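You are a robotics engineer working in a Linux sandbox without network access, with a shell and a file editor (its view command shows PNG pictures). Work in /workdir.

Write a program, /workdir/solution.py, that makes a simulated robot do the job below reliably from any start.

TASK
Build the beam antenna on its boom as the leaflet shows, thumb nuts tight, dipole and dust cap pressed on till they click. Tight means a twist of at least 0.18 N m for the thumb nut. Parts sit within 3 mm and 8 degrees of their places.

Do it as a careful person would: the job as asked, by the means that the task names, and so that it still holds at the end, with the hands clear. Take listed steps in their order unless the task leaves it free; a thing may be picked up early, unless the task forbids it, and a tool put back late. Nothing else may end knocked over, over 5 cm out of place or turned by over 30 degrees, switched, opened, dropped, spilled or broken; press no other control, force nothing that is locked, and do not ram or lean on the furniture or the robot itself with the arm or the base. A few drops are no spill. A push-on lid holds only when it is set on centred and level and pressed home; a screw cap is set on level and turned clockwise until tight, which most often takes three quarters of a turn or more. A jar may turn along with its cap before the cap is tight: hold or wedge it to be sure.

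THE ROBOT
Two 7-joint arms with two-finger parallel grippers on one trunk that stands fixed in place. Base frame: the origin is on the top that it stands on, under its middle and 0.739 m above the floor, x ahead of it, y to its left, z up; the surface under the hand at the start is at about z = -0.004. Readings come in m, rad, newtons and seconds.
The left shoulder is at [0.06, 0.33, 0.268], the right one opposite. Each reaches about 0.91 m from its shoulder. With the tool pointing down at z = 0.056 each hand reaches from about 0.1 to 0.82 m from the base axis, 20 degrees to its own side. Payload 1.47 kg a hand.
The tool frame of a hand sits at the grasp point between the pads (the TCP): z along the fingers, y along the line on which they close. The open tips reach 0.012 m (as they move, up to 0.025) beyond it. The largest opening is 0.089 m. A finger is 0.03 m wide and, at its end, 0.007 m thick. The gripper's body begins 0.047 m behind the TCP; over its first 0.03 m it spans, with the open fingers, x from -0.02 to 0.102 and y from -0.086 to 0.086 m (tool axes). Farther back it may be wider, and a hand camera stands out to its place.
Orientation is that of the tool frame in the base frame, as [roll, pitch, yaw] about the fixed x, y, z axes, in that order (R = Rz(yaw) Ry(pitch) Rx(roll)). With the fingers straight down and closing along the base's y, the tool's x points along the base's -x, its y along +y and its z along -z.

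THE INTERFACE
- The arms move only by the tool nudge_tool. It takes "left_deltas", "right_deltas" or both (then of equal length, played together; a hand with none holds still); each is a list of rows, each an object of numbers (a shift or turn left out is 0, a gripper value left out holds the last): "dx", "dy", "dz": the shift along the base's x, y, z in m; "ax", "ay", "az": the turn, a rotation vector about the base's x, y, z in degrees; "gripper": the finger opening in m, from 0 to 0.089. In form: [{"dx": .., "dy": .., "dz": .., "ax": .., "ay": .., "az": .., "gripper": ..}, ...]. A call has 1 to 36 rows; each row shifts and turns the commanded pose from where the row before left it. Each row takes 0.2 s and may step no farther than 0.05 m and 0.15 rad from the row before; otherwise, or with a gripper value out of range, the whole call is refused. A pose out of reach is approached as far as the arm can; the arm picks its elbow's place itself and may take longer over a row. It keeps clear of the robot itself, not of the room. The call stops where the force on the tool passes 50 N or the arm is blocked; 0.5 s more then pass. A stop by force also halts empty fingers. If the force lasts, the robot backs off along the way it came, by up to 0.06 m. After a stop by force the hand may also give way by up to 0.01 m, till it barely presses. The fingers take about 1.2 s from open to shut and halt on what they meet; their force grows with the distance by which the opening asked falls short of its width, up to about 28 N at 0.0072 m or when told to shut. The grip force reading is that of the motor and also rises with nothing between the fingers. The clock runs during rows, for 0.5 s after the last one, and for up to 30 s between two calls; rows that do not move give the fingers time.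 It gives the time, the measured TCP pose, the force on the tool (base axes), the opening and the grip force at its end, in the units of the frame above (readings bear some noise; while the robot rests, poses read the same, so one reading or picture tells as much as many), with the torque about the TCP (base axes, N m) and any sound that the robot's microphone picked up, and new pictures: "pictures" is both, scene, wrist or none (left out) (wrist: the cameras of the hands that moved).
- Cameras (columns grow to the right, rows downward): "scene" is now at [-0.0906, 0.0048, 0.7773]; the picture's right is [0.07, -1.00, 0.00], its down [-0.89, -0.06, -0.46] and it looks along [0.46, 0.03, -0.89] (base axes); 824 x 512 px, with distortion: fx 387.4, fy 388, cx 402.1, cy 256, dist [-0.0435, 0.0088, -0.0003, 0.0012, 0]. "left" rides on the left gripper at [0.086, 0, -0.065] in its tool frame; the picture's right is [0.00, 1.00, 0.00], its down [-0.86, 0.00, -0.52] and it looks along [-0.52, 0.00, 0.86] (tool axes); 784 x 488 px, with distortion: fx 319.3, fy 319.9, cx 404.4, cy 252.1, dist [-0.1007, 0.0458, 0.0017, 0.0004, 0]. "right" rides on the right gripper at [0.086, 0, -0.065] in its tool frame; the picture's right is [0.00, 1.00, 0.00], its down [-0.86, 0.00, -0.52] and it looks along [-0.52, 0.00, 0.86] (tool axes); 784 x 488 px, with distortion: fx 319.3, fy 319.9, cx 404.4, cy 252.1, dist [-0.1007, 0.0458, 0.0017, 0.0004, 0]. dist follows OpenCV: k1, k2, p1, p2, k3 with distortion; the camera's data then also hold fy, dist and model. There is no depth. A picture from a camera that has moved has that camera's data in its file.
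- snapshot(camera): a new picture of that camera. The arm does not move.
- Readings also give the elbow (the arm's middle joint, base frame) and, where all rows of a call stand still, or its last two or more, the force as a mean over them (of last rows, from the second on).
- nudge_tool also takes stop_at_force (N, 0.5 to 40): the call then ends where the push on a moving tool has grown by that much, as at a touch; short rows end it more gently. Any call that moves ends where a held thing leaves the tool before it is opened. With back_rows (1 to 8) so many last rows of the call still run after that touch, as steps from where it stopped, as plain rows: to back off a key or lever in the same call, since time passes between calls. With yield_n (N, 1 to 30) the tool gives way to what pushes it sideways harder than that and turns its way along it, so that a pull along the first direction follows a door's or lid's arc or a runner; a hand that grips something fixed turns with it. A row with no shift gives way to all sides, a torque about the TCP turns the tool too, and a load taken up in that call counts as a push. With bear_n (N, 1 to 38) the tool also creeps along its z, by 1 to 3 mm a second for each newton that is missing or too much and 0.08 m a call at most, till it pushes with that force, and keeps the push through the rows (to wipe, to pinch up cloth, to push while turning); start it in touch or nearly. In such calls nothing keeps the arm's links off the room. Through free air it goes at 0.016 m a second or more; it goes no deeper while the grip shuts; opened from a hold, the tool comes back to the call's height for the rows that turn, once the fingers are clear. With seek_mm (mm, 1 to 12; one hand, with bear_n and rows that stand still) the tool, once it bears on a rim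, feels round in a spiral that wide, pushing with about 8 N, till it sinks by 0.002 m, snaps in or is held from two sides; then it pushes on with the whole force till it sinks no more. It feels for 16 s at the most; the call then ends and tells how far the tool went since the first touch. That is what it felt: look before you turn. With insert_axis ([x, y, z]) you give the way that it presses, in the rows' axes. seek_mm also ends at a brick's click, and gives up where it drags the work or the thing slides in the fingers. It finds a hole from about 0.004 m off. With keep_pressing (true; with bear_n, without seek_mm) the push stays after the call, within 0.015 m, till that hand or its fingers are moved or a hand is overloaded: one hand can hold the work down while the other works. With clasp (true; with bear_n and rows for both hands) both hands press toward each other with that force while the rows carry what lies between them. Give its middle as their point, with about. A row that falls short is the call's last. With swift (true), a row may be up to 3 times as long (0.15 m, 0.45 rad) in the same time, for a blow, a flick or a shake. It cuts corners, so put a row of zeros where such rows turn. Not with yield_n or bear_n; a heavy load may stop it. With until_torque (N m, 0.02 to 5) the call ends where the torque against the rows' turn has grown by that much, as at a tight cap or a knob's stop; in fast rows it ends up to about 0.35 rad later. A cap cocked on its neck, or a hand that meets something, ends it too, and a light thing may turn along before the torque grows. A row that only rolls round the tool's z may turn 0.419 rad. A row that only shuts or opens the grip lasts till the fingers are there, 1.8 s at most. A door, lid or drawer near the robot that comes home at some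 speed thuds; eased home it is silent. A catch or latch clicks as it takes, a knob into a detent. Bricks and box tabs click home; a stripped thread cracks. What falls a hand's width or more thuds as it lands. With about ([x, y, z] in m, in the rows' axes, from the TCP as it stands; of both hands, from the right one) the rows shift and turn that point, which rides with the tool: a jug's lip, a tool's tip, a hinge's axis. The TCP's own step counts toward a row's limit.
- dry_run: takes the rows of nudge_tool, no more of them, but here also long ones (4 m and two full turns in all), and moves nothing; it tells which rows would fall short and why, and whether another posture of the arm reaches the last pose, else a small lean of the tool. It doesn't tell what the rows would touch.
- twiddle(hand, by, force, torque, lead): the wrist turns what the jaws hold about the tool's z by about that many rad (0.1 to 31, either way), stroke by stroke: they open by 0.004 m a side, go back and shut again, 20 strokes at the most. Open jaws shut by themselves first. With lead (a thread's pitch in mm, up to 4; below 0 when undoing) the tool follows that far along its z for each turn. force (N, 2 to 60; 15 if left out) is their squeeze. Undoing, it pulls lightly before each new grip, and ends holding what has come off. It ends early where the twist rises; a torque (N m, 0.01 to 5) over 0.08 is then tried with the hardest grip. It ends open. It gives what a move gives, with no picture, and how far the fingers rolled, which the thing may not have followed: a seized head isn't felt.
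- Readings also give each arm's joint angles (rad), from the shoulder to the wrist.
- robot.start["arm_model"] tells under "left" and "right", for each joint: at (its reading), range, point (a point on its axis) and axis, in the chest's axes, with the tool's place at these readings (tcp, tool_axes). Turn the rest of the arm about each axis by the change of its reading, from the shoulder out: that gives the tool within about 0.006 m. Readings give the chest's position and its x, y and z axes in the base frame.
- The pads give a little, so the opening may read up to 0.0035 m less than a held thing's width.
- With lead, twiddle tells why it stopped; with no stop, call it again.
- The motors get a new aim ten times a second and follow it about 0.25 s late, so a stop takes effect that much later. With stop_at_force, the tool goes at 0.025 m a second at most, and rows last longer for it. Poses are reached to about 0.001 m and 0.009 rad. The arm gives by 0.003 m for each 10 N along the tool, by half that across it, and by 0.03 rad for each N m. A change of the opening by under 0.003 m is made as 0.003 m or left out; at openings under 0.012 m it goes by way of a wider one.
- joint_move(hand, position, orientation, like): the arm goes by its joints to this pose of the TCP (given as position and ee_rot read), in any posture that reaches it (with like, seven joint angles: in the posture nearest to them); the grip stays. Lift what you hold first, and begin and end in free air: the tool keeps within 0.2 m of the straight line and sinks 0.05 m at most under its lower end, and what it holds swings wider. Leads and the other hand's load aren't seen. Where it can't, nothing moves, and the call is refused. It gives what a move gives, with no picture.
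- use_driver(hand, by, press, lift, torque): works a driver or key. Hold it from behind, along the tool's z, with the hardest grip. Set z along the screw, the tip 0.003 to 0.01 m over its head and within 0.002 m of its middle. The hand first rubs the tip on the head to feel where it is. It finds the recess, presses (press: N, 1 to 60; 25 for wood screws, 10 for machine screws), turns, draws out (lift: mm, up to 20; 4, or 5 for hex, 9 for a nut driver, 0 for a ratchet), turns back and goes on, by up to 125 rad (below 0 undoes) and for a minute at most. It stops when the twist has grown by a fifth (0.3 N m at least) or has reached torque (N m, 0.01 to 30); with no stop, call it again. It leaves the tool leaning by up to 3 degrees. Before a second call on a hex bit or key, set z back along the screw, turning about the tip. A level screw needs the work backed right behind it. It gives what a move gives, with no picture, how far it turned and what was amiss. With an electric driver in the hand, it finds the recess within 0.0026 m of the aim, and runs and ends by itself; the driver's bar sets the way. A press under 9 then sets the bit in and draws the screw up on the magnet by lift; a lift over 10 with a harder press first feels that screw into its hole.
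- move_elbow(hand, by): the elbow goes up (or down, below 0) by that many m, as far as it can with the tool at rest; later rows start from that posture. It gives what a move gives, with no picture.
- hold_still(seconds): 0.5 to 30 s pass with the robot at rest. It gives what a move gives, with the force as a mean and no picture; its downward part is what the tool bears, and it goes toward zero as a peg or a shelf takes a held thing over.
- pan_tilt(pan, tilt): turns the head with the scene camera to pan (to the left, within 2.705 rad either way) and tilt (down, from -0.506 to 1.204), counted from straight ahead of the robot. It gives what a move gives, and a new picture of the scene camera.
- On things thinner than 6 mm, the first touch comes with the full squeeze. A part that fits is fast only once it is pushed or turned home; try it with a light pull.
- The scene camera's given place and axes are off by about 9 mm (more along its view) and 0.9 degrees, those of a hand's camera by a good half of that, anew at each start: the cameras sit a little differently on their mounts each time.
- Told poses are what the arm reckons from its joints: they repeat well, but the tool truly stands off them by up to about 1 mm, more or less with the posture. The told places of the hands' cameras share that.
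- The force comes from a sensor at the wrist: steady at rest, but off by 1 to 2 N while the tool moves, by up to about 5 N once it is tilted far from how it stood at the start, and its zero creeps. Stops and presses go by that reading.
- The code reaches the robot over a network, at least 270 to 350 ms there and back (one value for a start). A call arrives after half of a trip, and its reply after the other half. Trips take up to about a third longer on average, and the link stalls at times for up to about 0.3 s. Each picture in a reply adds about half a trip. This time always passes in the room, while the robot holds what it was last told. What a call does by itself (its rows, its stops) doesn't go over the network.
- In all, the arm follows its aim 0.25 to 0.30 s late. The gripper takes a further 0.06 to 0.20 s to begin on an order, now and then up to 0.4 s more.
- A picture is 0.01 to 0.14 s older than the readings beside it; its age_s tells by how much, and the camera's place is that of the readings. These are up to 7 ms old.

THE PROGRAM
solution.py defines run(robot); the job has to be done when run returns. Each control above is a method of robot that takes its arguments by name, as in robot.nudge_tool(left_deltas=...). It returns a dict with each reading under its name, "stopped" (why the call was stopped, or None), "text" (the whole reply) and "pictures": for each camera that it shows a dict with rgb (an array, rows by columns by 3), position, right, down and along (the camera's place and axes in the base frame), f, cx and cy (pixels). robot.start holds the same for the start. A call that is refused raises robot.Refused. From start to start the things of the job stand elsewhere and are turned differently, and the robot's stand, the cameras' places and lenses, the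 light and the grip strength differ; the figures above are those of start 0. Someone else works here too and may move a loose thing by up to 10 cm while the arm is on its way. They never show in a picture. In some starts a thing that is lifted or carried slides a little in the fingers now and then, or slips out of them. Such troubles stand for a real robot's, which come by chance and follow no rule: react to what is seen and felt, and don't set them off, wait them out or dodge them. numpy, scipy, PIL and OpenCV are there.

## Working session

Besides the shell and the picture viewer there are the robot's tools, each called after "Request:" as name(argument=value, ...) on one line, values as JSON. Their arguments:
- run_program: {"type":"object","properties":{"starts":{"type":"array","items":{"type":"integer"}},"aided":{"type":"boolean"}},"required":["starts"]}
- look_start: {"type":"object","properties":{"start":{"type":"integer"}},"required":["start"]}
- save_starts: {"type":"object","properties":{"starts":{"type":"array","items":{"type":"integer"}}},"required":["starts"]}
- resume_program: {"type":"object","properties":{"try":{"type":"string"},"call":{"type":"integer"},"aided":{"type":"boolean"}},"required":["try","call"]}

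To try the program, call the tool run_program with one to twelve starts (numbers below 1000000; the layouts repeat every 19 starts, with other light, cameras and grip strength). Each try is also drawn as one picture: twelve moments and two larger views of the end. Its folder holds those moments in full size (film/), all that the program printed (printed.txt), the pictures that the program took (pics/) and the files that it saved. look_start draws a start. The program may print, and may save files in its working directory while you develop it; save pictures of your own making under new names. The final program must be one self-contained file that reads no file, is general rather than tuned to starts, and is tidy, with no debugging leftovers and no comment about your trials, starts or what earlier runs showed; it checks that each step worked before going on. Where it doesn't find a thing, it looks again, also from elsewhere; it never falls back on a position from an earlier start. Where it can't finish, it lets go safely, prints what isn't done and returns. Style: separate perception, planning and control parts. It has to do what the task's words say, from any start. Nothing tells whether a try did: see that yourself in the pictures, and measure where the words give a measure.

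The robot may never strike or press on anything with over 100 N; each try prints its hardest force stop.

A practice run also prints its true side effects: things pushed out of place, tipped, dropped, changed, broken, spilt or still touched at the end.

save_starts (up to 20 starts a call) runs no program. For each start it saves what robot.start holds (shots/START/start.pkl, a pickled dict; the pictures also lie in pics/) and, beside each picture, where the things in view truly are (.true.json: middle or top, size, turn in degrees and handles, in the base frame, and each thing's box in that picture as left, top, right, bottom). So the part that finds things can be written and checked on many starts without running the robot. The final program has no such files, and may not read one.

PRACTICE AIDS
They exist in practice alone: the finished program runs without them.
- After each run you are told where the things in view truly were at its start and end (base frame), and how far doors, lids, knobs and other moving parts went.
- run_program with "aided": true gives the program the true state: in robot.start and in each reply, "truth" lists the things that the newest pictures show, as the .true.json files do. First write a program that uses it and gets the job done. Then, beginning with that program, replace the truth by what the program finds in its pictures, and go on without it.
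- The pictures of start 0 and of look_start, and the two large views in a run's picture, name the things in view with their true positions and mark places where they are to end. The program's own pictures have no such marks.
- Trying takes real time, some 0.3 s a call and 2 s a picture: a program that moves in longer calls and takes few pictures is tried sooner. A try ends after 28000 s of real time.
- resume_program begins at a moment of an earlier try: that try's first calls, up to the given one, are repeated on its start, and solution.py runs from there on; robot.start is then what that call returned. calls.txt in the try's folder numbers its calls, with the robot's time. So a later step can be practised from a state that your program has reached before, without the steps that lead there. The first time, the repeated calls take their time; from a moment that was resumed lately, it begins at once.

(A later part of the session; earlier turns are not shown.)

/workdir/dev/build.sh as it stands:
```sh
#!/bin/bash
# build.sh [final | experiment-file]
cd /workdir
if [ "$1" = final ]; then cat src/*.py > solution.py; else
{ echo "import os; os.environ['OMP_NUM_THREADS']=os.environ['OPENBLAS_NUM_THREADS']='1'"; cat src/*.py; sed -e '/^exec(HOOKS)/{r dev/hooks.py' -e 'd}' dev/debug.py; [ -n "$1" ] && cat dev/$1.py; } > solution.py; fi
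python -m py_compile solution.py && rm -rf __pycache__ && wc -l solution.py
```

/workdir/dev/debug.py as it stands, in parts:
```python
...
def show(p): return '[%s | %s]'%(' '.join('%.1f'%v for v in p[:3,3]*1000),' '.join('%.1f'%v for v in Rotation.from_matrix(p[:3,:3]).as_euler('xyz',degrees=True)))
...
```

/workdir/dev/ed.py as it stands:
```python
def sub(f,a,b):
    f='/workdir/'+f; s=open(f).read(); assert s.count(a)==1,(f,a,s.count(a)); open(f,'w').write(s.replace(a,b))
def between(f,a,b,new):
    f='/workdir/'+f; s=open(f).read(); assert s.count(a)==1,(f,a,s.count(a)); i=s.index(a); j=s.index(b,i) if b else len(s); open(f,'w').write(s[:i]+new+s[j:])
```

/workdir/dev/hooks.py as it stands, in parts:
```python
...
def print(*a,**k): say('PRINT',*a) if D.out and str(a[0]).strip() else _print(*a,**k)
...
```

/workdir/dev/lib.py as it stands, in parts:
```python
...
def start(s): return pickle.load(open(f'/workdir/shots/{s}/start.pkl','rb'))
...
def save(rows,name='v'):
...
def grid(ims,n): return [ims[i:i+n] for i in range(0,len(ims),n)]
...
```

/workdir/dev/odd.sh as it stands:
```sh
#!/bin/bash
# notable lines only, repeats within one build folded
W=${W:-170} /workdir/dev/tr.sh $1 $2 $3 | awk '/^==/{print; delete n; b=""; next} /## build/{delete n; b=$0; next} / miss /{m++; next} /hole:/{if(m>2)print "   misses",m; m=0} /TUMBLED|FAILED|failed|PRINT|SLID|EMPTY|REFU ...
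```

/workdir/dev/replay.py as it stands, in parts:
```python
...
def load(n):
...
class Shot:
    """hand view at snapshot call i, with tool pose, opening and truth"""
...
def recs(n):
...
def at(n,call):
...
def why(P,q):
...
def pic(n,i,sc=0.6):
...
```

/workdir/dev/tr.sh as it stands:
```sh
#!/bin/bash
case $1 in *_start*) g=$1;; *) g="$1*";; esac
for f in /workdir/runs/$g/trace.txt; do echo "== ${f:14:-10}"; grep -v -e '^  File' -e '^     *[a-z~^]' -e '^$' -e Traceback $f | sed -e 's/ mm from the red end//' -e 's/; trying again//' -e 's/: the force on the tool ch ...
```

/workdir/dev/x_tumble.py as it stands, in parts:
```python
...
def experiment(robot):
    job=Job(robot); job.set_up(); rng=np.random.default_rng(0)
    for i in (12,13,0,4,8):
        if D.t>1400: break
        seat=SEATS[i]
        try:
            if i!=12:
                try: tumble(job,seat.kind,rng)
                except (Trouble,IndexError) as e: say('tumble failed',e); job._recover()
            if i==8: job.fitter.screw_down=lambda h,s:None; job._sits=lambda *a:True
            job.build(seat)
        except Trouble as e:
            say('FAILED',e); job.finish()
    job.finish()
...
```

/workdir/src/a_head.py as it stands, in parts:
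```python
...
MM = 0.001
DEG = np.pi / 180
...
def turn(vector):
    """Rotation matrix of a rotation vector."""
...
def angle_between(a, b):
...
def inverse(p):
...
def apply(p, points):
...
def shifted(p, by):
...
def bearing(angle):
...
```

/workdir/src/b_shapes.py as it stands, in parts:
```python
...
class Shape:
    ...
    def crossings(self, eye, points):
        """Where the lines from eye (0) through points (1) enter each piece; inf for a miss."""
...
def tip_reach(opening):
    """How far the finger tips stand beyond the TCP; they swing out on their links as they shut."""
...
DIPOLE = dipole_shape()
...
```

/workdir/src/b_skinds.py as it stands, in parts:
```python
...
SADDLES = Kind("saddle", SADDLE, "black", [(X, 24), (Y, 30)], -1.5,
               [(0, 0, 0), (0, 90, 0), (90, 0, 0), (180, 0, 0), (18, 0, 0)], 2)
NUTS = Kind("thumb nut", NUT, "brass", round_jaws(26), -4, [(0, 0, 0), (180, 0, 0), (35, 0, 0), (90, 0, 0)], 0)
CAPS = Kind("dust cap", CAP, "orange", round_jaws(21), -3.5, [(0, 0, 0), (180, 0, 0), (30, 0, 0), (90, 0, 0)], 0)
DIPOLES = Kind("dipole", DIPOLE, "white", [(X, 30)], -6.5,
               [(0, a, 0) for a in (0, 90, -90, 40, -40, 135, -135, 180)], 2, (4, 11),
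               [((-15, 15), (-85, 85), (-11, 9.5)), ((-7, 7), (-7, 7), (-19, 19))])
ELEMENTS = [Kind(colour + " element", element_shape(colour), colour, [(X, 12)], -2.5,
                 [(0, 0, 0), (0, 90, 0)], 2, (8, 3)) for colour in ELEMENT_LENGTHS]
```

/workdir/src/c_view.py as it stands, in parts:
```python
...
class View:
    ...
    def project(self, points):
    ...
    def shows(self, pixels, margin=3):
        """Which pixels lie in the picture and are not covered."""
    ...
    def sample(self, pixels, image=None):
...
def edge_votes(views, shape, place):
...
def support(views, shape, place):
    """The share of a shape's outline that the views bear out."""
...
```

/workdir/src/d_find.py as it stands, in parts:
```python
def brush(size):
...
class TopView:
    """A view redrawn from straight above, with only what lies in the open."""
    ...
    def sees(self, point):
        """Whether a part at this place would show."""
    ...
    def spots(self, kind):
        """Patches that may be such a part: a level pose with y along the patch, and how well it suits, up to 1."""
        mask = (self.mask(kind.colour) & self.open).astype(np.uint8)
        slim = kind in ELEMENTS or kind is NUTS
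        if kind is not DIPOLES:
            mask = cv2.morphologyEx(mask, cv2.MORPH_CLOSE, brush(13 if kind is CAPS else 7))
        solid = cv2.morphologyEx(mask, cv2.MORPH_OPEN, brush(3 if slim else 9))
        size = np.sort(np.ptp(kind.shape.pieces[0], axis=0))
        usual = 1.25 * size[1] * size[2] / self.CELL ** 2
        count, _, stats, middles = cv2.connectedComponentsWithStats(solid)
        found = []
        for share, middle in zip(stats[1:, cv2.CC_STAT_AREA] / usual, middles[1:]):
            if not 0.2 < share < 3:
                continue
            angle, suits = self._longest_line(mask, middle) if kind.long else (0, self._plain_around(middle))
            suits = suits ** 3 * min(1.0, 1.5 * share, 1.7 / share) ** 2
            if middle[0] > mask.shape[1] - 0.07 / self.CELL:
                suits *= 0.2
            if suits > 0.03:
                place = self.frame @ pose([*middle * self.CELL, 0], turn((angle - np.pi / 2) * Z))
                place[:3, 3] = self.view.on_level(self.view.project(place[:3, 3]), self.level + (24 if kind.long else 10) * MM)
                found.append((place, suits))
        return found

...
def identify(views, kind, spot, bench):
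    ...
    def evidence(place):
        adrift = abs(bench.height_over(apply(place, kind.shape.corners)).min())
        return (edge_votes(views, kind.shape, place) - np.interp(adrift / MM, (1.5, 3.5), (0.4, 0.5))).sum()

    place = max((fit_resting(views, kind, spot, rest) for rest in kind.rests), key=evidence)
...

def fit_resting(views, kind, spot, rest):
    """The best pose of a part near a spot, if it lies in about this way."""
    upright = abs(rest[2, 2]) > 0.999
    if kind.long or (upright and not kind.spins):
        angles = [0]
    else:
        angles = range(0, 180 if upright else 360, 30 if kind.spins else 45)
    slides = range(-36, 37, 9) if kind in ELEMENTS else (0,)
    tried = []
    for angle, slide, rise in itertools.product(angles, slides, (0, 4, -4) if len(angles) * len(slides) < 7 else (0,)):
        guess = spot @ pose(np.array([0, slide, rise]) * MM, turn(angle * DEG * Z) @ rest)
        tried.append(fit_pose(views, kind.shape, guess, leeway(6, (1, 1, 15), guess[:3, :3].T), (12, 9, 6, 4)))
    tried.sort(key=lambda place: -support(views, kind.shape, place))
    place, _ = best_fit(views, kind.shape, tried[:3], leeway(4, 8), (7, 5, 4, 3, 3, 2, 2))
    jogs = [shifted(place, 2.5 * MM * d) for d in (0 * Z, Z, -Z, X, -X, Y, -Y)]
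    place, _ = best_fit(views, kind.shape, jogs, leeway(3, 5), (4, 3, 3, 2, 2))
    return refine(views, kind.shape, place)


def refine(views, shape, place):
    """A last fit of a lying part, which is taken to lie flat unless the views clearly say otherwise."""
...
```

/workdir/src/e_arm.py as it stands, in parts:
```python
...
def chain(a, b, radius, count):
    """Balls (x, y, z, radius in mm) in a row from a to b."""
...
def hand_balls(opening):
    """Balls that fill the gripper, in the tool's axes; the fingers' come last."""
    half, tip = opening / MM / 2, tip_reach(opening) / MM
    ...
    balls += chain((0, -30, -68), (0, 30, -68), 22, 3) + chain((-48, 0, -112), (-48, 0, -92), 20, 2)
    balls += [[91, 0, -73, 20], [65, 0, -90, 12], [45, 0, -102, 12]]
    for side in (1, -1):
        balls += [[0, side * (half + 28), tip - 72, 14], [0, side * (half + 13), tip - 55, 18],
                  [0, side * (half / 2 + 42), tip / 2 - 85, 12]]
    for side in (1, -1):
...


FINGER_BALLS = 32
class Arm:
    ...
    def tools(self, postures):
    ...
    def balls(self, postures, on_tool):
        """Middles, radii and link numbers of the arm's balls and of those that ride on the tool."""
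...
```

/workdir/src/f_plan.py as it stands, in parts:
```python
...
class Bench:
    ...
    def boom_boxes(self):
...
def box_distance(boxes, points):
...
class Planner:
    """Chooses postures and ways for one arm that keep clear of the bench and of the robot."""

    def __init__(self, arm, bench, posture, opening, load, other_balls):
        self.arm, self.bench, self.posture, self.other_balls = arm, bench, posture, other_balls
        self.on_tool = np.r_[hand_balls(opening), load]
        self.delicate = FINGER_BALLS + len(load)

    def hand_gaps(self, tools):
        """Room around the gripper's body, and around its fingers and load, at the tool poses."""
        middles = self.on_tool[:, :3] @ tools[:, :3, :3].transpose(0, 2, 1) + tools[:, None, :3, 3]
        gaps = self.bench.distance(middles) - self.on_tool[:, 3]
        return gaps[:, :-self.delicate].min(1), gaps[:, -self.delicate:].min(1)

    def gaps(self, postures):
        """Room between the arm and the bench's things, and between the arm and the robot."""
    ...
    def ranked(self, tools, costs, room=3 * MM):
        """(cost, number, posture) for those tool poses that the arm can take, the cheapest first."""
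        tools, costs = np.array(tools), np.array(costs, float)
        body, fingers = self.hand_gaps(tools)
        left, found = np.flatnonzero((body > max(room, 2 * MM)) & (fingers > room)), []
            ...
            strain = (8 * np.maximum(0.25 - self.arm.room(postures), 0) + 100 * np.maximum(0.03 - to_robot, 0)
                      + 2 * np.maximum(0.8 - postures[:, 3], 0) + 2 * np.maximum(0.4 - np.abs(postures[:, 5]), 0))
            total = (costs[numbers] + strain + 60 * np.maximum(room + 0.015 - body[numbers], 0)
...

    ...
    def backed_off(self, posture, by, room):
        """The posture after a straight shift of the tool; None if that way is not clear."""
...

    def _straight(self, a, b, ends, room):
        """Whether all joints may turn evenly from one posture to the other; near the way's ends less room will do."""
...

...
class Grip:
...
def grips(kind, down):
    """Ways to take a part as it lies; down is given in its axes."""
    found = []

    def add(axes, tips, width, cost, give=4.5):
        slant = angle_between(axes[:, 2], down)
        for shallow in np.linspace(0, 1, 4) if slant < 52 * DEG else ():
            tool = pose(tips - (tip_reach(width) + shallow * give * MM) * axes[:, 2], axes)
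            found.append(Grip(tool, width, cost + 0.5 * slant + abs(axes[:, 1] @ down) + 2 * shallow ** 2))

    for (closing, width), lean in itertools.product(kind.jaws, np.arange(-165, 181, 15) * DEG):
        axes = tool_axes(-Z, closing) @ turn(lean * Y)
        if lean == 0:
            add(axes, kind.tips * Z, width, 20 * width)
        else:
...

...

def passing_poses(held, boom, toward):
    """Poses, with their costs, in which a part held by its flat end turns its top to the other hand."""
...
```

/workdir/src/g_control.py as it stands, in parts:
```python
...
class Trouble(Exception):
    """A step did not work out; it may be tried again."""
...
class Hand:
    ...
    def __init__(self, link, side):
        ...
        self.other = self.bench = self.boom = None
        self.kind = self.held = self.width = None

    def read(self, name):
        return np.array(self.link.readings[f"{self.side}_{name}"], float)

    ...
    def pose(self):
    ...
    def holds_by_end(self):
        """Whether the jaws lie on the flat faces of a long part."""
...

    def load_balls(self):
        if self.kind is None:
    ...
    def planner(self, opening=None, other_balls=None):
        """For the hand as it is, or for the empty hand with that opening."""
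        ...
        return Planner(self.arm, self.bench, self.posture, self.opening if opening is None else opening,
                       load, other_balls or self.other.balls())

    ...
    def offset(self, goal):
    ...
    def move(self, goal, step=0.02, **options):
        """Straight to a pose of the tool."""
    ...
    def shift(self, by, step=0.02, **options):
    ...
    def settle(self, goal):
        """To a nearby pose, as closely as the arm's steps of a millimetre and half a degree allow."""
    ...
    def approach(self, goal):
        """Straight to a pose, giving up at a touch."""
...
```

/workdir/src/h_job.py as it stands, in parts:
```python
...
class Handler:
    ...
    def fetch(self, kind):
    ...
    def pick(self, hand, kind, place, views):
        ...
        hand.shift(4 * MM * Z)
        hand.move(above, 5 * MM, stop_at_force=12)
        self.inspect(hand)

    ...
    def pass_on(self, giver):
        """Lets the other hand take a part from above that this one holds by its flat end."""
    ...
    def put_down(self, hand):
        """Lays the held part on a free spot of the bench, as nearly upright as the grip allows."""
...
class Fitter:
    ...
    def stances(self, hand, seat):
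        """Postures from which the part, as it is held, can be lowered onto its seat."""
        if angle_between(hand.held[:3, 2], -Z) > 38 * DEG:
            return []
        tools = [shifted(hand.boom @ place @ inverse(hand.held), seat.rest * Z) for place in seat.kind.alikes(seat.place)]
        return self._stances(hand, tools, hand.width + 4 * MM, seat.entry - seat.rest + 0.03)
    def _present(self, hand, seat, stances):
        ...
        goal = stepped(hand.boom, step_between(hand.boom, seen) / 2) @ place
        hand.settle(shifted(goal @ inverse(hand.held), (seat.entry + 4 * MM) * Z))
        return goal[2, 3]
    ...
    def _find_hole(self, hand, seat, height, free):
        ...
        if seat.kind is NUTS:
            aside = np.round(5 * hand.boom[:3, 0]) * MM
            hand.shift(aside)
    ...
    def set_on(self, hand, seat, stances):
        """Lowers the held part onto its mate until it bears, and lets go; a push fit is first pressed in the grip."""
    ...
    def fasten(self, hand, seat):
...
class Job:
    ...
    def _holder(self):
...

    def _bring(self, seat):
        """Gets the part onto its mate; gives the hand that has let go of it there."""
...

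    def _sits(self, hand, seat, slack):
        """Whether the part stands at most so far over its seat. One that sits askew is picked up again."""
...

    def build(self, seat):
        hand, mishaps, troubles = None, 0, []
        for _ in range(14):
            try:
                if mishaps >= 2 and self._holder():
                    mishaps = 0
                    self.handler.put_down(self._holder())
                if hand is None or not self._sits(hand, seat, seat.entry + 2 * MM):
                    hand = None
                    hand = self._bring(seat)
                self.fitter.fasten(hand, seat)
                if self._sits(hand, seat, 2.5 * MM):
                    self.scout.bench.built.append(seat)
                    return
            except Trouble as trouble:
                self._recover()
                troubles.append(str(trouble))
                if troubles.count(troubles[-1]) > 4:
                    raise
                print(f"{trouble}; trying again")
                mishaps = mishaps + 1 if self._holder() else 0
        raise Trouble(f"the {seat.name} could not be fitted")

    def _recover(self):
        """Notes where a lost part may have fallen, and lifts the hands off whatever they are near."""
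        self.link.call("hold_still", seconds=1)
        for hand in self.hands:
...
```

```bash
cd /workdir/dev; cat > t_plug.py <<'E'
from replay import *
def brassiness(views,place):
    vals=[]
    for view in views:
        plug=DIPOLE.pieces[1]; pts=np.array(list(itertools.product((-4,0,4),(-5,0,5),(-13,-15,-17))))*MM
        eye=apply(inverse(place),view.eye); first=DIPOLE.crossings(eye,pts).argmin(1)
        px=view.project(apply(place,pts[first==1])); px=px[view.shows(px)]
        box=view.sample(view.project(place[None,None,:3,3]))[0,0]
        if len(px):
            c=view.sample(px[None])[0]; vals.append((len(px),round(float(np.median(np.log((c[:,0]+5)/(c[:,2]+5)))-np.log((box[0]+5)/(box[2]+5))),2)))
    return vals
ims=[]
for n in sorted(glob.glob('/workdir/runs/01[89]_*')):
    n=os.path.basename(n); L=load(n); k=0
    for r in recs(n):
        if r[1]=='identify' and r[2] is DIPOLES:
            V=[Shot(n,i,L).view for i in r[3]]; p=r[5]
            if support(V,DIPOLE,p)<0.5: continue
            f=p@pose(-1.7*MM*Z,turn(np.pi*Y)); f=refine(V,DIPOLE,f)
            print(n,r[0],'tilt %.0f'%(angle_between(p[:3,2],Z)/DEG),'%.2f %.2f'%(support(V,DIPOLE,p),support(V,DIPOLE,f)),brassiness(V,p),brassiness(V,f))
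            if n.endswith('36') and k<1:
                for v in V:
                    c=v.project(p[:3,3]).astype(int); ims.append(cv2.resize(v.rgb.astype(np.uint8)[max(c[1]-80,0):c[1]+80,c[0]-100:c[0]+100],(400,320)))
            k+=1
ims.append(cv2.resize(pic('019_start36',970,1),(514,320))[:,57:457])
save(grid(ims,3))
E
python t_plug.py
```

```text
018_start1 63 tilt 90 0.62 0.58 [(27, 0.13), (27, 0.09)] [(3, 0.14), (15, 0.39)]
018_start1 66 tilt 90 0.66 0.64 [(15, 0.39), (27, 0.35)] [(27, 0.09), (3, 0.15)]
018_start1 73 tilt 90 0.69 0.66 [(27, 0.37), (12, 0.37)] [(3, 0.14), (27, 0.1)]
018_start1 80 tilt 90 0.68 0.66 [(15, 0.36), (27, 0.35)] [(27, 0.1), (3, 0.16)]
018_start1 87 tilt 90 0.68 0.66 [(27, 0.38), (12, 0.35)] [(3, 0.15), (27, 0.1)]
018_start1 94 tilt 90 0.69 0.66 [(15, 0.37), (27, 0.35)] [(27, 0.1), (3, 0.14)]
018_start1 101 tilt 90 0.68 0.65 [(27, 0.37), (12, 0.36)] [(3, 0.14), (27, 0.1)]
018_start1 108 tilt 90 0.68 0.65 [(15, 0.36), (27, 0.38)] [(27, 0.1), (3, 0.15)]
018_start1 115 tilt 90 0.69 0.66 [(27, 0.38), (12, 0.37)] [(3, 0.15), (27, 0.11)]
018_start1 122 tilt 90 0.68 0.65 [(15, 0.36), (27, 0.35)] [(27, 0.1), (3, 0.15)]
018_start1 129 tilt 90 0.68 0.65 [(27, 0.39), (12, 0.37)] [(3, 0.17), (27, 0.1)]
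018_start1 136 tilt 90 0.69 0.66 [(15, 0.37), (27, 0.37)] [(27, 0.1), (3, 0.15)]
018_start1 143 tilt 90 0.68 0.66 [(27, 0.38), (12, 0.36)] [(3, 0.14), (27, 0.1)]
018_start17 63 tilt 90 0.66 0.67 [(27, 0.04), (27, 0.11)] [(21, 0.23), (27, -0.03)]
018_start17 66 tilt 92 0.73 0.66 [(27, 0.11)] [(27, -0.02), (27, 0.39)]
018_start17 80 tilt 90 0.67 0.65 [(21, 0.21), (27, 0.01)] [(27, 0.09), (27, 0.12)]
018_start17 94 tilt 90 0.66 0.64 [(21, 0.18), (27, 0.01)] [(27, 0.09), (27, 0.11)]
018_start17 108 tilt 90 0.69 0.66 [(21, 0.19), (27, 0.01)] [(27, 0.05), (27, 0.12)]
018_start17 122 tilt 90 0.69 0.65 [(21, 0.2), (27, 0.01)] [(27, 0.1), (27, 0.12)]
018_start17 136 tilt 90 0.67 0.65 [(21, 0.22), (27, 0.01)] [(27, 0.09), (27, 0.12)]
018_start17 150 tilt 90 0.68 0.64 [(21, 0.21), (27, 0.01)] [(27, 0.07), (27, 0.12)]
018_start17 164 tilt 90 0.66 0.63 [(21, 0.16), (27, -0.04)] [(27, 0.07), (27, 0.12)]
018_start17 178 tilt 90 0.69 0.67 [(21, 0.21), (27, -0.01)] [(27, 0.14), (27, 0.12)]
018_start17 192 tilt 90 0.68 0.69 [(27, 0.1), (27, 0.12)] [(21, 0.22), (27, 0.0)]
018_start17 206 tilt 90 0.67 0.69 [(27, 0.08), (27, 0.11)] [(21, 0.19), (27, -0.04)]
018_start17 220 tilt 90 0.66 0.68 [(27, 0.08), (27, 0.12)] [(21, 0.21), (27, 0.0)]
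018_start17 223 tilt 92 0.73 0.67 [(27, 0.1)] [(27, -0.02), (27, 0.39)]
018_start3 64 tilt 90 0.75 0.59 [(6, 0.44), (27, 0.16)] [(27, 0.04), (12, 0.04)]
018_start4 63 tilt 90 0.66 0.58 [(27, 0.56), (27, 0.58)] [(3, 0.04), (6, 0.01)]
018_start4 66 tilt 90 0.64 0.62 [(27, 0.57), (3, 0.61)] [(6, -0.01), (27, 0.07)]
018_start5 64 tilt 90 0.69 0.64 [(27, 0.6), (27, 0.55)] [(9, -0.0), (12, 0.02)]
018_start8 64 tilt 90 0.74 0.61 [(27, 0.56), (27, 0.6)] [(3, 0.05), (27, -0.03)]
018_start8 78 tilt 91 0.73 0.69 [(3, 0.56), (27, 0.59)] [(27, 0.08), (21, -0.03)]
018_start8 92 tilt 92 0.78 0.75 [(21, 0.65), (3, 0.63)] [(27, 0.05), (27, 0.09)]
018_start8 106 tilt 91 0.73 0.71 [(3, 0.56), (27, 0.59)] [(27, 0.09), (21, -0.01)]
018_start8 120 tilt 92 0.78 0.74 [(21, 0.66), (6, 0.47)] [(27, 0.04), (27, 0.09)]
018_start8 134 tilt 91 0.73 0.70 [(3, 0.56), (27, 0.59)] [(27, 0.07), (24, -0.02)]
018_start8 148 tilt 92 0.80 0.74 [(21, 0.66), (6, 0.47)] [(27, 0.04), (27, 0.09)]
018_start8 162 tilt 90 0.74 0.70 [(27, 0.6), (3, 0.57)] [(24, -0.02), (27, 0.07)]
018_start8 176 tilt 92 0.76 0.72 [(27, 0.58), (3, 0.58)] [(21, -0.01), (27, 0.07)]
018_start8 190 tilt 92 0.74 0.72 [(27, 0.6), (3, 0.59)] [(21, 0.0), (27, 0.09)]
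018_start8 204 tilt 92 0.75 0.72 [(27, 0.61), (3, 0.58)] [(21, -0.0), (27, 0.07)]
018_start8 218 tilt 92 0.75 0.72 [(27, 0.62), (3, 0.59)] [(24, -0.0), (27, 0.06)]
019_start19 816 tilt 0 0.81 0.73 [] [(27, -0.13), (27, -0.33)]
019_start20 674 tilt 90 0.62 0.61 [(27, 0.1), (27, 0.11)] [(9, 0.07), (15, 0.39)]
019_start20 677 tilt 90 0.69 0.64 [(15, 0.38), (27, 0.39)] [(27, 0.11), (3, 0.15)]
019_start22 773 tilt 90 0.61 0.58 [(9, 0.45), (27, 0.18)] [(27, 0.03), (12, 0.06)]
019_start22 776 tilt 90 0.78 0.72 [(27, 0.18), (27, 0.53)] [(15, 0.07), (6, 0.09)]
019_start22 820 tilt 90 0.72 0.67 [(9, 0.1), (21, 0.6)] [(27, 0.09), (27, 0.02)]
019_start27 671 tilt 92 0.76 0.76 [(24, 0.59), (3, 0.57)] [(27, 0.01), (27, 0.06)]
019_start36 718 tilt 90 0.73 0.80 [(24, 0.02), (12, 0.05)] [(27, 0.19), (27, 0.07)]
019_start36 1243 tilt 180 0.81 0.79 [(27, -0.01), (27, 0.07)] []
```

View /workdir/pics/v.png

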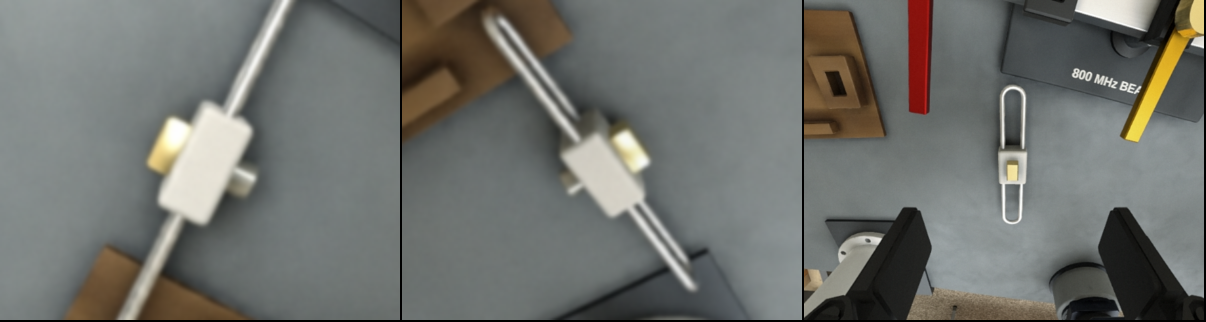

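```bash
cd /workdir/dev; python - <<'E'
from ed import *
sub('d_find','''        return (edge_votes(views, kind.shape, place) - np.interp(adrift / MM, (1.5, 3.5), (0.4, 0.5))).sum()
''','''        edges = (edge_votes(views, kind.shape, place) - np.interp(adrift / MM, (1.5, 3.5), (0.4, 0.5))).sum()
        return edges + sum(plug_votes(view, place) for view in views if kind is DIPOLES)
''')
sub('d_find','''def fit_resting(''','''def plug_votes(view, place):
    """How clearly brass shows where a dipole in this pose has its plug; below zero where it should but does not."""
    points = np.mgrid[-5:6:2.5, -9:10:3, -18:-11:3].reshape(3, -1).T * MM
    in_sight = DIPOLE.crossings(apply(inverse(place), view.eye), points).argmin(1) == DIPOLE.materials.index("brass")
    pixels = view.project(apply(place, points))
    white = view.sample(view.project(apply(place, [[15 * MM * Y, -15 * MM * Y]])))[0].max(0)
    _, green, blue = ((view.sample(pixels[None])[0] + 5) / (white + 5)).T
    votes = np.clip((green / blue - 1.08) / 0.12, 0, 1) * (green > 0.45) - 0.15
    return np.clip(votes[in_sight & view.shows(pixels)].sum(), -10, 20)


def fit_resting(''')
sub('d_find','''        mask = (self.mask(kind.colour) & self.open).astype(np.uint8)
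        slim = kind in ELEMENTS or kind is NUTS
        if kind is not DIPOLES:
            mask = cv2.morphologyEx(mask, cv2.MORPH_CLOSE, brush(13 if kind is CAPS else 7))
''','''        mask = (self.mask(kind.colour) & self.open).astype(np.uint8)
        slim = kind in ELEMENTS or kind is NUTS
        if kind is DIPOLES:
            plug = cv2.dilate((self.mask("brass") & self.open).astype(np.uint8), brush(9))
            mask |= plug & cv2.morphologyEx(mask, cv2.MORPH_CLOSE, brush(21))
        else:
            mask = cv2.morphologyEx(mask, cv2.MORPH_CLOSE, brush(13 if kind is CAPS else 7))
''')
sub('e_arm','''    balls += [[91, 0, -73, 20], [65, 0, -90, 12], [45, 0, -102, 12]]
''','''    balls += chain((19, -30, -64), (19, 30, -64), 11, 5) + chain((-16, -30, -64), (-16, 30, -64), 11, 5)
    balls += [[91, 0, -73, 20], [65, 0, -90, 12], [45, 0, -102, 12]]
''')
E
cat > t_plug.py <<'E'
from replay import *
for n in sorted(glob.glob('/workdir/runs/01[789]_*')):
    n=os.path.basename(n); L=load(n); k=0; out=[]
    for r in recs(n):
        if r[1]=='identify' and r[2] is DIPOLES and k<4:
            V=[Shot(n,i,L).view for i in r[3]]; p=r[5]
            if support(V,DIPOLE,p)<0.5: continue
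            f=p@pose(-1.7*MM*Z,turn(np.pi*Y)); f=refine(V,DIPOLE,f); k+=1
            out.append('%d t%.0f %.0f/%.0f'%(r[0],angle_between(p[:3,2],Z)/DEG,sum(plug_votes(v,p) for v in V),sum(plug_votes(v,f) for v in V)))
    print(n,out)
n='019_start36'; L=load(n); J=at(n,970)
for i in [i for i in range(963,1010) if L[i][0]=='snapshot' and 'scene' not in L[i][2]['pictures']]:
    t=TopView(Shot(n,i,L).view,J.scout.bench); print(i,t.sees(np.array([.24,.119,.015])),[(p[:2,3].round(2),round(s,2)) for p,s in t.spots(DIPOLES)])
E
python t_plug.py
```

```text
017_start11 []
017_start12 []
017_start16 []
017_start9 []Traceback (most recent call last):
  File "<stdin>", line 2, in <module>
  File "/workdir/dev/ed.py", line 2, in sub
    f='/workdir/'+f; s=open(f).read(); assert s.count(a)==1,(f,a,s.count(a)); open(f,'w').write(s.replace(a,b))
                       ~~~~^^^
FileNotFoundError: [Errno 2] No such file or directory: '/workdir/d_find'
Traceback (most recent call last):
  File "/workdir/dev/t_plug.py", line 9, in <module>
    out.append('%d t%.0f %.0f/%.0f'%(r[0],angle_between(p[:3,2],Z)/DEG,sum(plug_votes(v,p) for v in V),sum(plug_votes(v,f) for v in V)))
                                                                       ~~~^^^^^^^^^^^^^^^^^^^^^^^^^^^^
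  File "/workdir/dev/t_plug.py", line 9, in <genexpr>
    out.append('%d t%.0f %.0f/%.0f'%(r[0],angle_between(p[:3,2],Z)/DEG,sum(plug_votes(v,p) for v in V),sum(plug_votes(v,f) for v in V)))
                                                                           ^^^^^^^^^^
NameError: name 'plug_votes' is not defined
```

```bash
cd /workdir/dev; cat > ed.py <<'E'
def _f(f): return '/workdir/'+(f if '/' in f else 'src/'+f+'.py')
def sub(f,a,b):
    f=_f(f); s=open(f).read(); assert s.count(a)==1,(f,a,s.count(a)); open(f,'w').write(s.replace(a,b))
def between(f,a,b,new):
    "replaces from the start of a up to (not including) b"
    f=_f(f); s=open(f).read(); assert s.count(a)==1,(f,a,s.count(a)); i=s.index(a); j=s.index(b,i); open(f,'w').write(s[:i]+new+s[j:])
E
python - <<'E'
from ed import *
sub('d_find','''        return (edge_votes(views, kind.shape, place) - np.interp(adrift / MM, (1.5, 3.5), (0.4, 0.5))).sum()
''','''        edges = (edge_votes(views, kind.shape, place) - np.interp(adrift / MM, (1.5, 3.5), (0.4, 0.5))).sum()
        return edges + sum(plug_votes(view, place) for view in views if kind is DIPOLES)
''')
sub('d_find','''def fit_resting(''','''def plug_votes(view, place):
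    """How clearly brass shows where a dipole in this pose has its plug; below zero where it should but does not."""
    points = np.mgrid[-5:6:2.5, -9:10:3, -18:-11:3].reshape(3, -1).T * MM
    in_sight = DIPOLE.crossings(apply(inverse(place), view.eye), points).argmin(1) == DIPOLE.materials.index("brass")
    pixels = view.project(apply(place, points))
    white = view.sample(view.project(apply(place, [[15 * MM * Y, -15 * MM * Y]])))[0].max(0)
    _, green, blue = ((view.sample(pixels[None])[0] + 5) / (white + 5)).T
    votes = np.clip((green / blue - 1.08) / 0.12, 0, 1) * (green > 0.45) - 0.15
    return np.clip(votes[in_sight & view.shows(pixels)].sum(), -10, 20)


def fit_resting(''')
sub('d_find','''        mask = (self.mask(kind.colour) & self.open).astype(np.uint8)
        slim = kind in ELEMENTS or kind is NUTS
        if kind is not DIPOLES:
            mask = cv2.morphologyEx(mask, cv2.MORPH_CLOSE, brush(13 if kind is CAPS else 7))
''','''        mask = (self.mask(kind.colour) & self.open).astype(np.uint8)
        slim = kind in ELEMENTS or kind is NUTS
        if kind is DIPOLES:
            plug = cv2.dilate((self.mask("brass") & self.open).astype(np.uint8), brush(9))
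            mask |= plug & cv2.morphologyEx(mask, cv2.MORPH_CLOSE, brush(21))
        else:
            mask = cv2.morphologyEx(mask, cv2.MORPH_CLOSE, brush(13 if kind is CAPS else 7))
''')
sub('e_arm','''    balls += [[91, 0, -73, 20], [65, 0, -90, 12], [45, 0, -102, 12]]
''','''    balls += chain((19, -30, -64), (19, 30, -64), 11, 5) + chain((-16, -30, -64), (-16, 30, -64), 11, 5)
    balls += [[91, 0, -73, 20], [65, 0, -90, 12], [45, 0, -102, 12]]
''')
E
python t_plug.py;  W=150 ./tr.sh 019_start22 256 300;  W=150 ./tr.sh 019_start22 786 840; W=150 ./tr.sh 019_start20 445 490
```

```text
017_start11 []
017_start12 []
017_start16 []
017_start9 []
018_start1 ['63 t90 -16/30', '66 t90 40/-6', '73 t90 40/-9', '80 t90 40/-10']
018_start17 ['63 t90 -14/32', '66 t92 -8/20', '80 t90 34/-11', '94 t90 30/-13']
018_start3 ['64 t90 40/-14']
018_start4 ['63 t90 40/-8', '66 t90 36/-14']
018_start5 ['64 t90 40/-10']
018_start8 ['64 t90 40/-13', '78 t91 38/-18', '92 t92 40/-19', '106 t91 32/-17']
019_start19 ['816 t0 0/-20']
019_start20 ['674 t90 -15/28', '677 t90 40/-8']
019_start22 ['773 t90 40/-10', '776 t90 40/-3', '820 t90 38/-17']
019_start27 ['671 t92 40/-15']
019_start36 ['718 t90 -12/40', '1243 t180 23/0']
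019_start37 []
970 True [(array([0.1 , 0.37]), np.float64(0.04)), (array([0.12, 0.32]), np.float64(0.08)), (array([0.24, 0.12]), np.float32(1.0))]
973 True [(array([0.24, 0.12]), np.float32(1.0))]
976 True [(array([0.24, 0.12]), np.float32(1.0))]
979 False []
983 False [(array([0.24, 0.11]), np.float64(0.2))]
990 False [(array([0.05, 0.38]), np.float32(1.0)), (array([0.11, 0.32]), np.float32(0.75))]
993 False [(array([0.05, 0.38]), np.float32(1.0)), (array([0.11, 0.31]), np.float64(0.29)), (array([0.39, 0.53]), np.float64(0.08))]
1002 True [(array([ 0.06, -0.27]), np.float64(0.08)), (array([0.24, 0.12]), np.float32(1.0)), (array([0.48, 0.5 ]), np.float64(0.03))]
1005 True [(array([0.1, 0.3]), np.float32(0.73)), (array([0.24, 0.12]), np.float32(1.0)), (array([0.57, 0.49]), np.float64(0.06))]
1008 False [(array([ 0.26, -0.21]), np.float64(0.1)), (array([ 0.4 , -0.24]), np.float64(0.31))]
== 019_start22
256 426 on_seat 0.7 err [-0.2 -0.5 -0.3] yaw -86.0 tilt 0
256 426 ## build red element 31
263 439 identify red element [229.6 396.2 15.0 | -0.0 -0.0 -60.3] 0.96 err [-0.4 -0.8 -2. ] yaw -60.0 tilt 0
263 439 take left grip(w12 lean30 c3.3) slant 30 spare 16
275 460 inspect SLID [ 0.1 -1.8 -0. ] sup 0.93 open 12.1 err [0.9 0.3 0.9] yaw -60.0 tilt 0
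275 460 ## put_down left
279 475 > {'stop_at_force': 3} z36.9 F [0.4, 0.0, -1.0] stopped in row 13 (left hand) TOUCH
290 498 identify red element [571.0 -296.5 -2.4 | -0.0 -0.0 -89.9] 0.97 err [-0. -0.5 -1.4] yaw 90.0 tilt 0
290 498 take right grip(w12 lean0 c0.5) slant 0 spare 16
== 019_start22
788 1920 inspect [0. 0. 0.] sup 0.45 open 4.4 err [ 0. -0.3 -0.1] yaw 42.0 tilt 90
788 1920 ## pass_on left
792 1927 inspect [0. 0. 0.] sup 0.12 open 4.4 err [-0. -0.2 -0.5] yaw 68.0 tilt 46
792 1927 take right grip(w30 lean0 c0.6) slant 45 spare 20
794 1929 REFUSED joint_move was refused: it found no way there; nothing moved
795 1929 REFUSED joint_move was refused: it found no way there; nothing moved
796 1929 REFUSED joint_move was refused: it found no way there; nothing moved
796 1929 !! pass_on left TROUBLE the right arm has no clear way
797 1932 PRINT the right arm has no clear way
797 1932 ## pass_on left
800 1935 inspect [0. 0. 0.] sup 0.12 open 4.4 err [-0. -0.2 -0.5] yaw 68.0 tilt 46
800 1935 take right grip(w30 lean0 c0.6) slant 45 spare 20
802 1937 REFUSED joint_move was refused: it found no way there; nothing moved
803 1937 REFUSED joint_move was refused: it found no way there; nothing moved
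804 1937 REFUSED joint_move was refused: it found no way there; nothing moved
804 1937 !! pass_on left TROUBLE the right arm has no clear way
805 1940 PRINT the right arm has no clear way
805 1940 ## put_down left
810 1954 > {'stop_at_force': 3} z27.7 F [0.8, 0.1, -0.4] stopped in row 8 (left hand) TOUCH
820 1972 identify dipole [483.1 493.8 10.7 | -31.3 90.0 -49.8] 0.72 err [ 0.1 -0.2 0.7] yaw 161.0 tilt 90
820 1972 take left grip(w4 lean90 c6.2) slant 0 spare 16
832 1993 inspect [0. 0. 0.] sup 0.12 open 4.4 err [-0.9 -0.9 0.7] yaw 17.0 tilt 90
832 1993 ## pass_on left
836 2000 inspect [0. 0. 0.] sup 0.19 open 4.4 err [-0.3 1.3 -0.2] yaw 90.0 tilt 60
836 2000 take right grip(w30 lean0 c0.6) slant 60 spare 20
== 019_start20
450 736 inspect [-0. -0. 0.] sup 0.63 open 25.7 err [-0.4 0.4 0.5] yaw 117.0 tilt 0
456 747 inspect [ 0. 0. -0.] sup 0.61 open 25.7 err [-0.7 0.1 0.1] yaw 100.0 tilt 0
468 767 hole: part [0. 0.5 6.1] seen [-0.2 0.1 0. ] cam [ 0.4 0.8 -0.5] F [-0.8 -1.2 6.3]
473 773 on_seat None err [-0.3 0.4 -6. ] yaw 102.0 tilt 0
475 778 PRINT the thumb nut 31 does not show on its stud
477 780 on_seat 5.7 err [-0.3 0.4 -0.3] yaw 102.0 tilt 0
479 782 on_seat 5.6 err [-0.3 0.4 -0.3] yaw 102.0 tilt 0
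484 853 > twiddle {'by': 31, 'force': 15, 'torque': 0.26, 'lead': 1.0} z120.0 F [0.4, 0.2, 0.0] fingers rolled: 17.802 | strokes: 7
486 854 on_seat 3.5 err [-0.3 0.4 0.6] yaw 163.0 tilt 0
490 921 > twiddle {'by': 31, 'force': 15, 'torque': 0.26, 'lead': 1.0} z119.0 F [0.1, 0.3, 0.4] fingers rolled: 15.359 | strokes: 6
```

```bash
cd /workdir/dev; python calls.py 019_start20 679 691 | grep -v 'hold_s\|snaps'; python - <<'E'
from replay import *
n='019_start20'
J=at(n,687); h=J.hands[0]; r=[r for r in recs(n) if r[1]=='inspect' and r[0]==689][0]; h.kind=DIPOLES; h.held=r[4]; h.width=.004
print(why(h.planner(),h.posture),show(h.pose),show(inverse(h.boom)@h.part))
ims=[pic(n,681,.55),pic(n,689,.55)]
n='019_start22'; L=load(n)
J=at(n,793); h=J.hands[1]; q=np.array(L[794][1]['like']); P=h.planner(); print(h.posture,q,P.gaps(np.linspace(h.posture,q,10))); print(L[794][2])
J=at(n,837); h=J.hands[1]; q=np.array(L[838][1]['like']); P=h.planner(); print(h.posture,q,P.gaps(np.linspace(h.posture,q,10)))
save(grid(ims,2))
E
```

```text
679 joint  | [348.  233.5  85.2] F [0.4, 0.0, -0.8] o19.9  
682 nudge dx-0.0 dy0.2 dz-50.7 ax0.2 ay0.2 az0.1 | [347.7 233.5  34.1] F [0.8, -0.1, -0.8] o19.9  
685 nudge  | [347.7 233.5  34.3] F [0.62, -0.19, -0.65] o4.7  
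686 nudge dz4.0 | [347.2 233.5  38.3] F [0.5, 0.0, -1.4] o4.7  
687 nudge dx0.8 dz46.9 ax0.0 ay-0.5 az0.0 | [349.4 238.2  76.4] F [1.0, 10.5, -5.1] o4.7 stopped in row 10 (left hand): 
690 joint  | [450.  238.1 176.9] F [0.5, -0.1, -1.3] o4.7  
691 joint  | [317.1  89.7 179.5] F [0.5, 0.3, -1.5] o4.7  
obst 14 [0.36 0.02 0.06] ball 119 link 7 gap 0.0 [349.4 238.2 76.4 | -179.5 0.6 -59.2] [-265.2 -30.8 63.7 | -53.0 -89.2 -8.3]
[-0.89 -0.7  -0.    2.4  -0.    1.44  1.5 ] [-0.05 -1.5   0.5   3.13  1.26  1.25  0.24] (array([0.1 , 0.09, 0.09, 0.09, 0.09, 0.1 , 0.12, 0.12, 0.1 , 0.09]), array([0.16, 0.15, 0.14, 0.12, 0.11, 0.1 , 0.08, 0.07, 0.05, 0.03]))
joint_move was refused: it found no way there; nothing moved
[-0.89 -0.7  -0.    2.4  -0.    1.44  1.5 ] [ 0.39 -0.61  0.    2.92  1.4   0.95 -0.58] (array([0.1 , 0.11, 0.12, 0.14, 0.17, 0.17, 0.13, 0.1 , 0.08, 0.07]), array([0.16, 0.15, 0.14, 0.14, 0.13, 0.12, 0.11, 0.1 , 0.09, 0.04]))
```

View /workdir/pics/v.png

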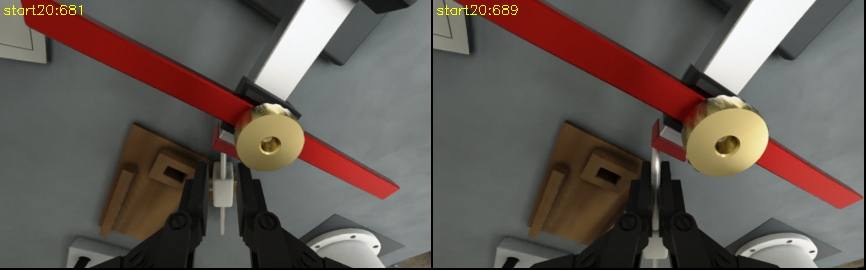

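```bash
cd /workdir/dev; python - <<'E'
from ed import *
sub('f_plan','''    """Chooses postures and ways for one arm that keep clear of the bench and of the robot."""

    def __init__(self, arm, bench, posture, opening, load, other_balls):
        self.arm, self.bench, self.posture, self.other_balls = arm, bench, posture, other_balls
        self.on_tool = np.r_[hand_balls(opening), load]
        self.delicate = FINGER_BALLS + len(load)
''','''    """Chooses postures and ways for one arm that keep clear of the bench and of the robot.

    The more setbacks a step has had, the more its choices stray from the cheapest one.
    """

    def __init__(self, arm, bench, posture, opening, load, other_balls, setbacks):
        self.arm, self.bench, self.posture, self.other_balls = arm, bench, posture, other_balls
        self.load, self.on_tool = load, np.r_[hand_balls(opening), load]
        self.delicate = FINGER_BALLS + len(load)
        self.setbacks = setbacks
''')
sub('f_plan','''        tools, costs = np.array(tools), np.array(costs, float)
        body, fingers''','''        tools = np.array(tools)
        costs = costs + 0.3 * min(self.setbacks, 4) * np.random.default_rng(self.setbacks).random(len(tools))
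        body, fingers''')
sub('f_plan','''                      + 2 * np.maximum(0.8 - postures[:, 3], 0) + 2 * np.maximum(0.4 - np.abs(postures[:, 5]), 0))''',
'''                      + 2 * np.maximum(0.8 - postures[:, 3], 0) + 6 * np.maximum(postures[:, 3] - 2.95, 0)
                      + 2 * np.maximum(0.4 - np.abs(postures[:, 5]), 0))''')
sub('f_plan','''    def _straight(self''','''    def sidestep(self, by):
        """The least level shift after which the tool can be drawn back by so much without its load catching the boom."""
        load = apply(self.arm.tools(self.posture)[0], self.load[:, :3])
        swept = load + np.linspace(0.3, 1.2, 12)[:, None, None] * by
        for reach, angle in itertools.product((0, 0.012, 0.025, 0.045, 0.07), range(0, 360, 30)):
            aside = reach * bearing(angle * DEG)
            if box_distance(self.bench.boom_boxes(), swept + aside).min() > 5 * MM:
                if reach == 0 or self.backed_off(self.posture, aside, MM) is not None:
                    return aside
        return np.zeros(3)

    def _straight(self''')
between('f_plan','''    found = []
    for tilt, cost in ((0, 0), (12, 0.5)''','''def passing_poses''','''    found = []
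    axis = Y if kind.long else held[1, :3]
    for (tilt, cost), side in itertools.product(((0, 0), (12, 0.5), (24, 1.5), (90, 5), (135, 8), (180, 12)), (1, -1)):
        for spot, angle, drop in itertools.product(spots, range(0, 360, 45), (3, 7, 12)) if side > 0 or tilt % 180 else ():
            axes = turn(angle * DEG * Z) @ turn(side * tilt * DEG * axis)
            height = drop * MM - (kind.shape.corners @ axes[2]).min()
            if (axes @ held[2, :3])[2] < -0.4:
                found.append((pose(spot + height * Z, axes), cost + (drop / 6) ** 2))
    return found


''')
sub('g_control','''        self.kind = self.held = self.width = None

    def read''','''        self.kind = self.held = self.width = None
        self.setbacks = 0

    def read''')
sub('g_control','''load, other_balls or self.other.balls())''','''load, other_balls or self.other.balls(), self.setbacks)''')
sub('g_control','''    def load_balls(self):''','''    def holds_well(self):
        """Whether the part is held from above, and by more than its rim."""
        top = apply(self.held, self.kind.shape.pieces[0][:, 2].max() * Z)
        return angle_between(self.held[:3, 2], -Z) < 38 * DEG and top[2] < tip_reach(self.width) - 3.8 * MM

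    def load_balls(self):''')
sub('h_job','''        if angle_between(hand.held[:3, 2], -Z) > 38 * DEG:
            return []
''','')
sub('h_job','''        hand.move(above, 5 * MM, stop_at_force=12)
''','''        aside = hand.planner().sidestep(hand.offset(above)[0])
        if aside.any():
            hand.shift(aside, 5 * MM, stop_at_force=6)
        hand.move(shifted(above, aside), 5 * MM, stop_at_force=8)
''')
sub('h_job','''        hand.settle(shifted(goal @ inverse(hand.held), (seat.entry + 4 * MM) * Z))''','''        hand.approach(shifted(goal @ inverse(hand.held), (seat.entry + 4 * MM) * Z))''')
sub('h_job','''np.round(5 * hand.boom[:3, 0]) * MM''','''np.round(5 * start[:3, 1]) * MM''')
between('h_job','''    def _bring(self, seat):''','''    def _sits(''','''    def _hold_ready(self, seat):
        """Gets the part into a hand that can set it on its seat; gives that hand and its postures for it."""
        for _ in range(6):
            hand = self._holder() or self.handler.fetch(seat.kind)
            if hand.holds_by_end():
                hand = self.handler.pass_on(hand)
            stances = hand.holds_well() and self.fitter.stances(hand, seat)
            if stances:
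                return hand, stances
            self.handler.put_down(hand)
        raise Trouble(f"the {seat.kind.name} cannot be turned upright")

''')
between('h_job','''    def build(self, seat):''','''    def _recover(''','''    def build(self, seat):
        setter, mishaps, troubles = None, 0, []
        for attempt in range(16):
            for hand in self.hands:
                hand.setbacks = attempt
            try:
                if mishaps >= 2 and self._holder():
                    mishaps = 0
                    self.handler.put_down(self._holder())
                if setter is None or self._holder() or not self._sits(setter, seat, seat.entry + 2 * MM):
                    setter, stances = self._hold_ready(seat)
                    self.fitter.set_on(setter, seat, stances)
                self.fitter.fasten(setter, seat)
                if self._sits(setter, seat, 2.5 * MM):
                    self.scout.bench.built.append(seat)
                    return
            except Trouble as trouble:
                self._recover()
                troubles.append(str(trouble))
                if troubles.count(troubles[-1]) > 4:
                    raise
                print(f"{trouble}; trying again")
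                mishaps = mishaps + 1 if self._holder() else 0
        raise Trouble(f"the {seat.name} could not be fitted")

''')
E
python - <<'E'
from lib import *
for k in (SADDLES,NUTS,CAPS,DIPOLES,ELEMENTS[0]):
    o={}
    for g in grips(k,-Z):
        h=inverse(g.tool); top=apply(h,k.shape.pieces[0][:,2].max()*Z); o.setdefault(round(np.sign(g.tool[2,0])*angle_between(h[:3,2],-Z)/DEG),set()).add(round(float((tip_reach(g.width)-top[2])/MM),1))
    print(k.name,{a:sorted(b) for a,b in o.items() if a>=0})
E
```

```text
saddle {0: [3.5, 5.0, 6.5, 8.0], 15: [4.3, 5.8, 7.3, 8.8], 30: [3.6, 5.1, 6.6, 8.1], 45: [2.6, 4.1, 5.6, 7.1]}
thumb nut {0: [6.6, 8.1, 9.6, 11.1], 15: [6.4, 7.9, 9.4, 10.9], 30: [5.6, 7.1, 8.6, 10.1], 45: [4.5, 6.0, 7.5, 9.0]}
dust cap {0: [5.8, 7.3, 8.8, 10.3], 15: [6.1, 7.6, 9.1, 10.6], 30: [5.4, 6.9, 8.4, 9.9], 45: [4.3, 5.8, 7.3, 8.8]}
dipole {0: [11.0, 12.5, 14.0, 15.5], 15: [8.2, 9.7, 11.2, 12.7], 30: [7.3, 8.8, 10.3, 11.8], 45: [5.9, 7.4, 8.9, 10.4]}
red element {0: [2.0, 3.5, 5.0, 6.5], 15: [2.9, 4.4, 5.9, 7.4], 30: [2.5, 4.0, 5.5, 7.0], 45: [1.8, 3.3, 4.8, 6.3]}
```

```bash
cd /workdir/dev; python - <<'E'
from ed import *
between('g_control','''        top = apply(self.held, self.kind''','''    def load_balls''','''        top = self.kind.shape.pieces[0][:, 2].max()
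        depth = tip_reach(self.width) - apply(self.held, top * Z)[2]
        return angle_between(self.held[:3, 2], -Z) < 38 * DEG and depth > 0.4 * (top - self.kind.tips)

''')
E
sed -i 's/^W=\${W:-170}/W=${W:-150}/; s#/^==/{print; delete n;#/^==/{print; m=0; delete n;#' odd.sh
sed -i 's#!/twiddle|heard: snap\$/#!/twiddle|heard: snap$|force.: 3. /#' odd.sh; cat tr.sh; sed -i 's/for i in (12,13,0,4,8)/for i in (12,13,0,4,8,1,5,9)/; s/if i==8: job.fitter.screw_down=lambda h,s:None; job._sits=lambda \*a:True/job.fitter.screw_down=lambda h,s:None; job._sits=lambda h,s,k:Job._sits(job,h,s,0.01 if s.kind is NUTS else k)/' x_tumble.py; cd ..; dev/build.sh x_tumble
```

```text
#!/bin/bash
case $1 in *_start*) g=$1;; *) g="$1*";; esac
for f in /workdir/runs/$g/trace.txt; do echo "== ${f:14:-10}"; grep -v -e '^  File' -e '^     *[a-z~^]' -e '^$' -e Traceback $f | sed -e 's/ mm from the red end//' -e 's/; trying again//' -e 's/: the force on the tool changed.*/ TOUCH/' -e 's/; the commanded pose.*//' -e "s/nudge_tool//" -e 's/  */ /g' | awk -v a=${2:-0} -v b=${3:-99999} '$1+0>=a && $1+0<=b || $1 !~ /^[0-9]+$/' | cut -c1-${W:-230}; done
2313 solution.py
```

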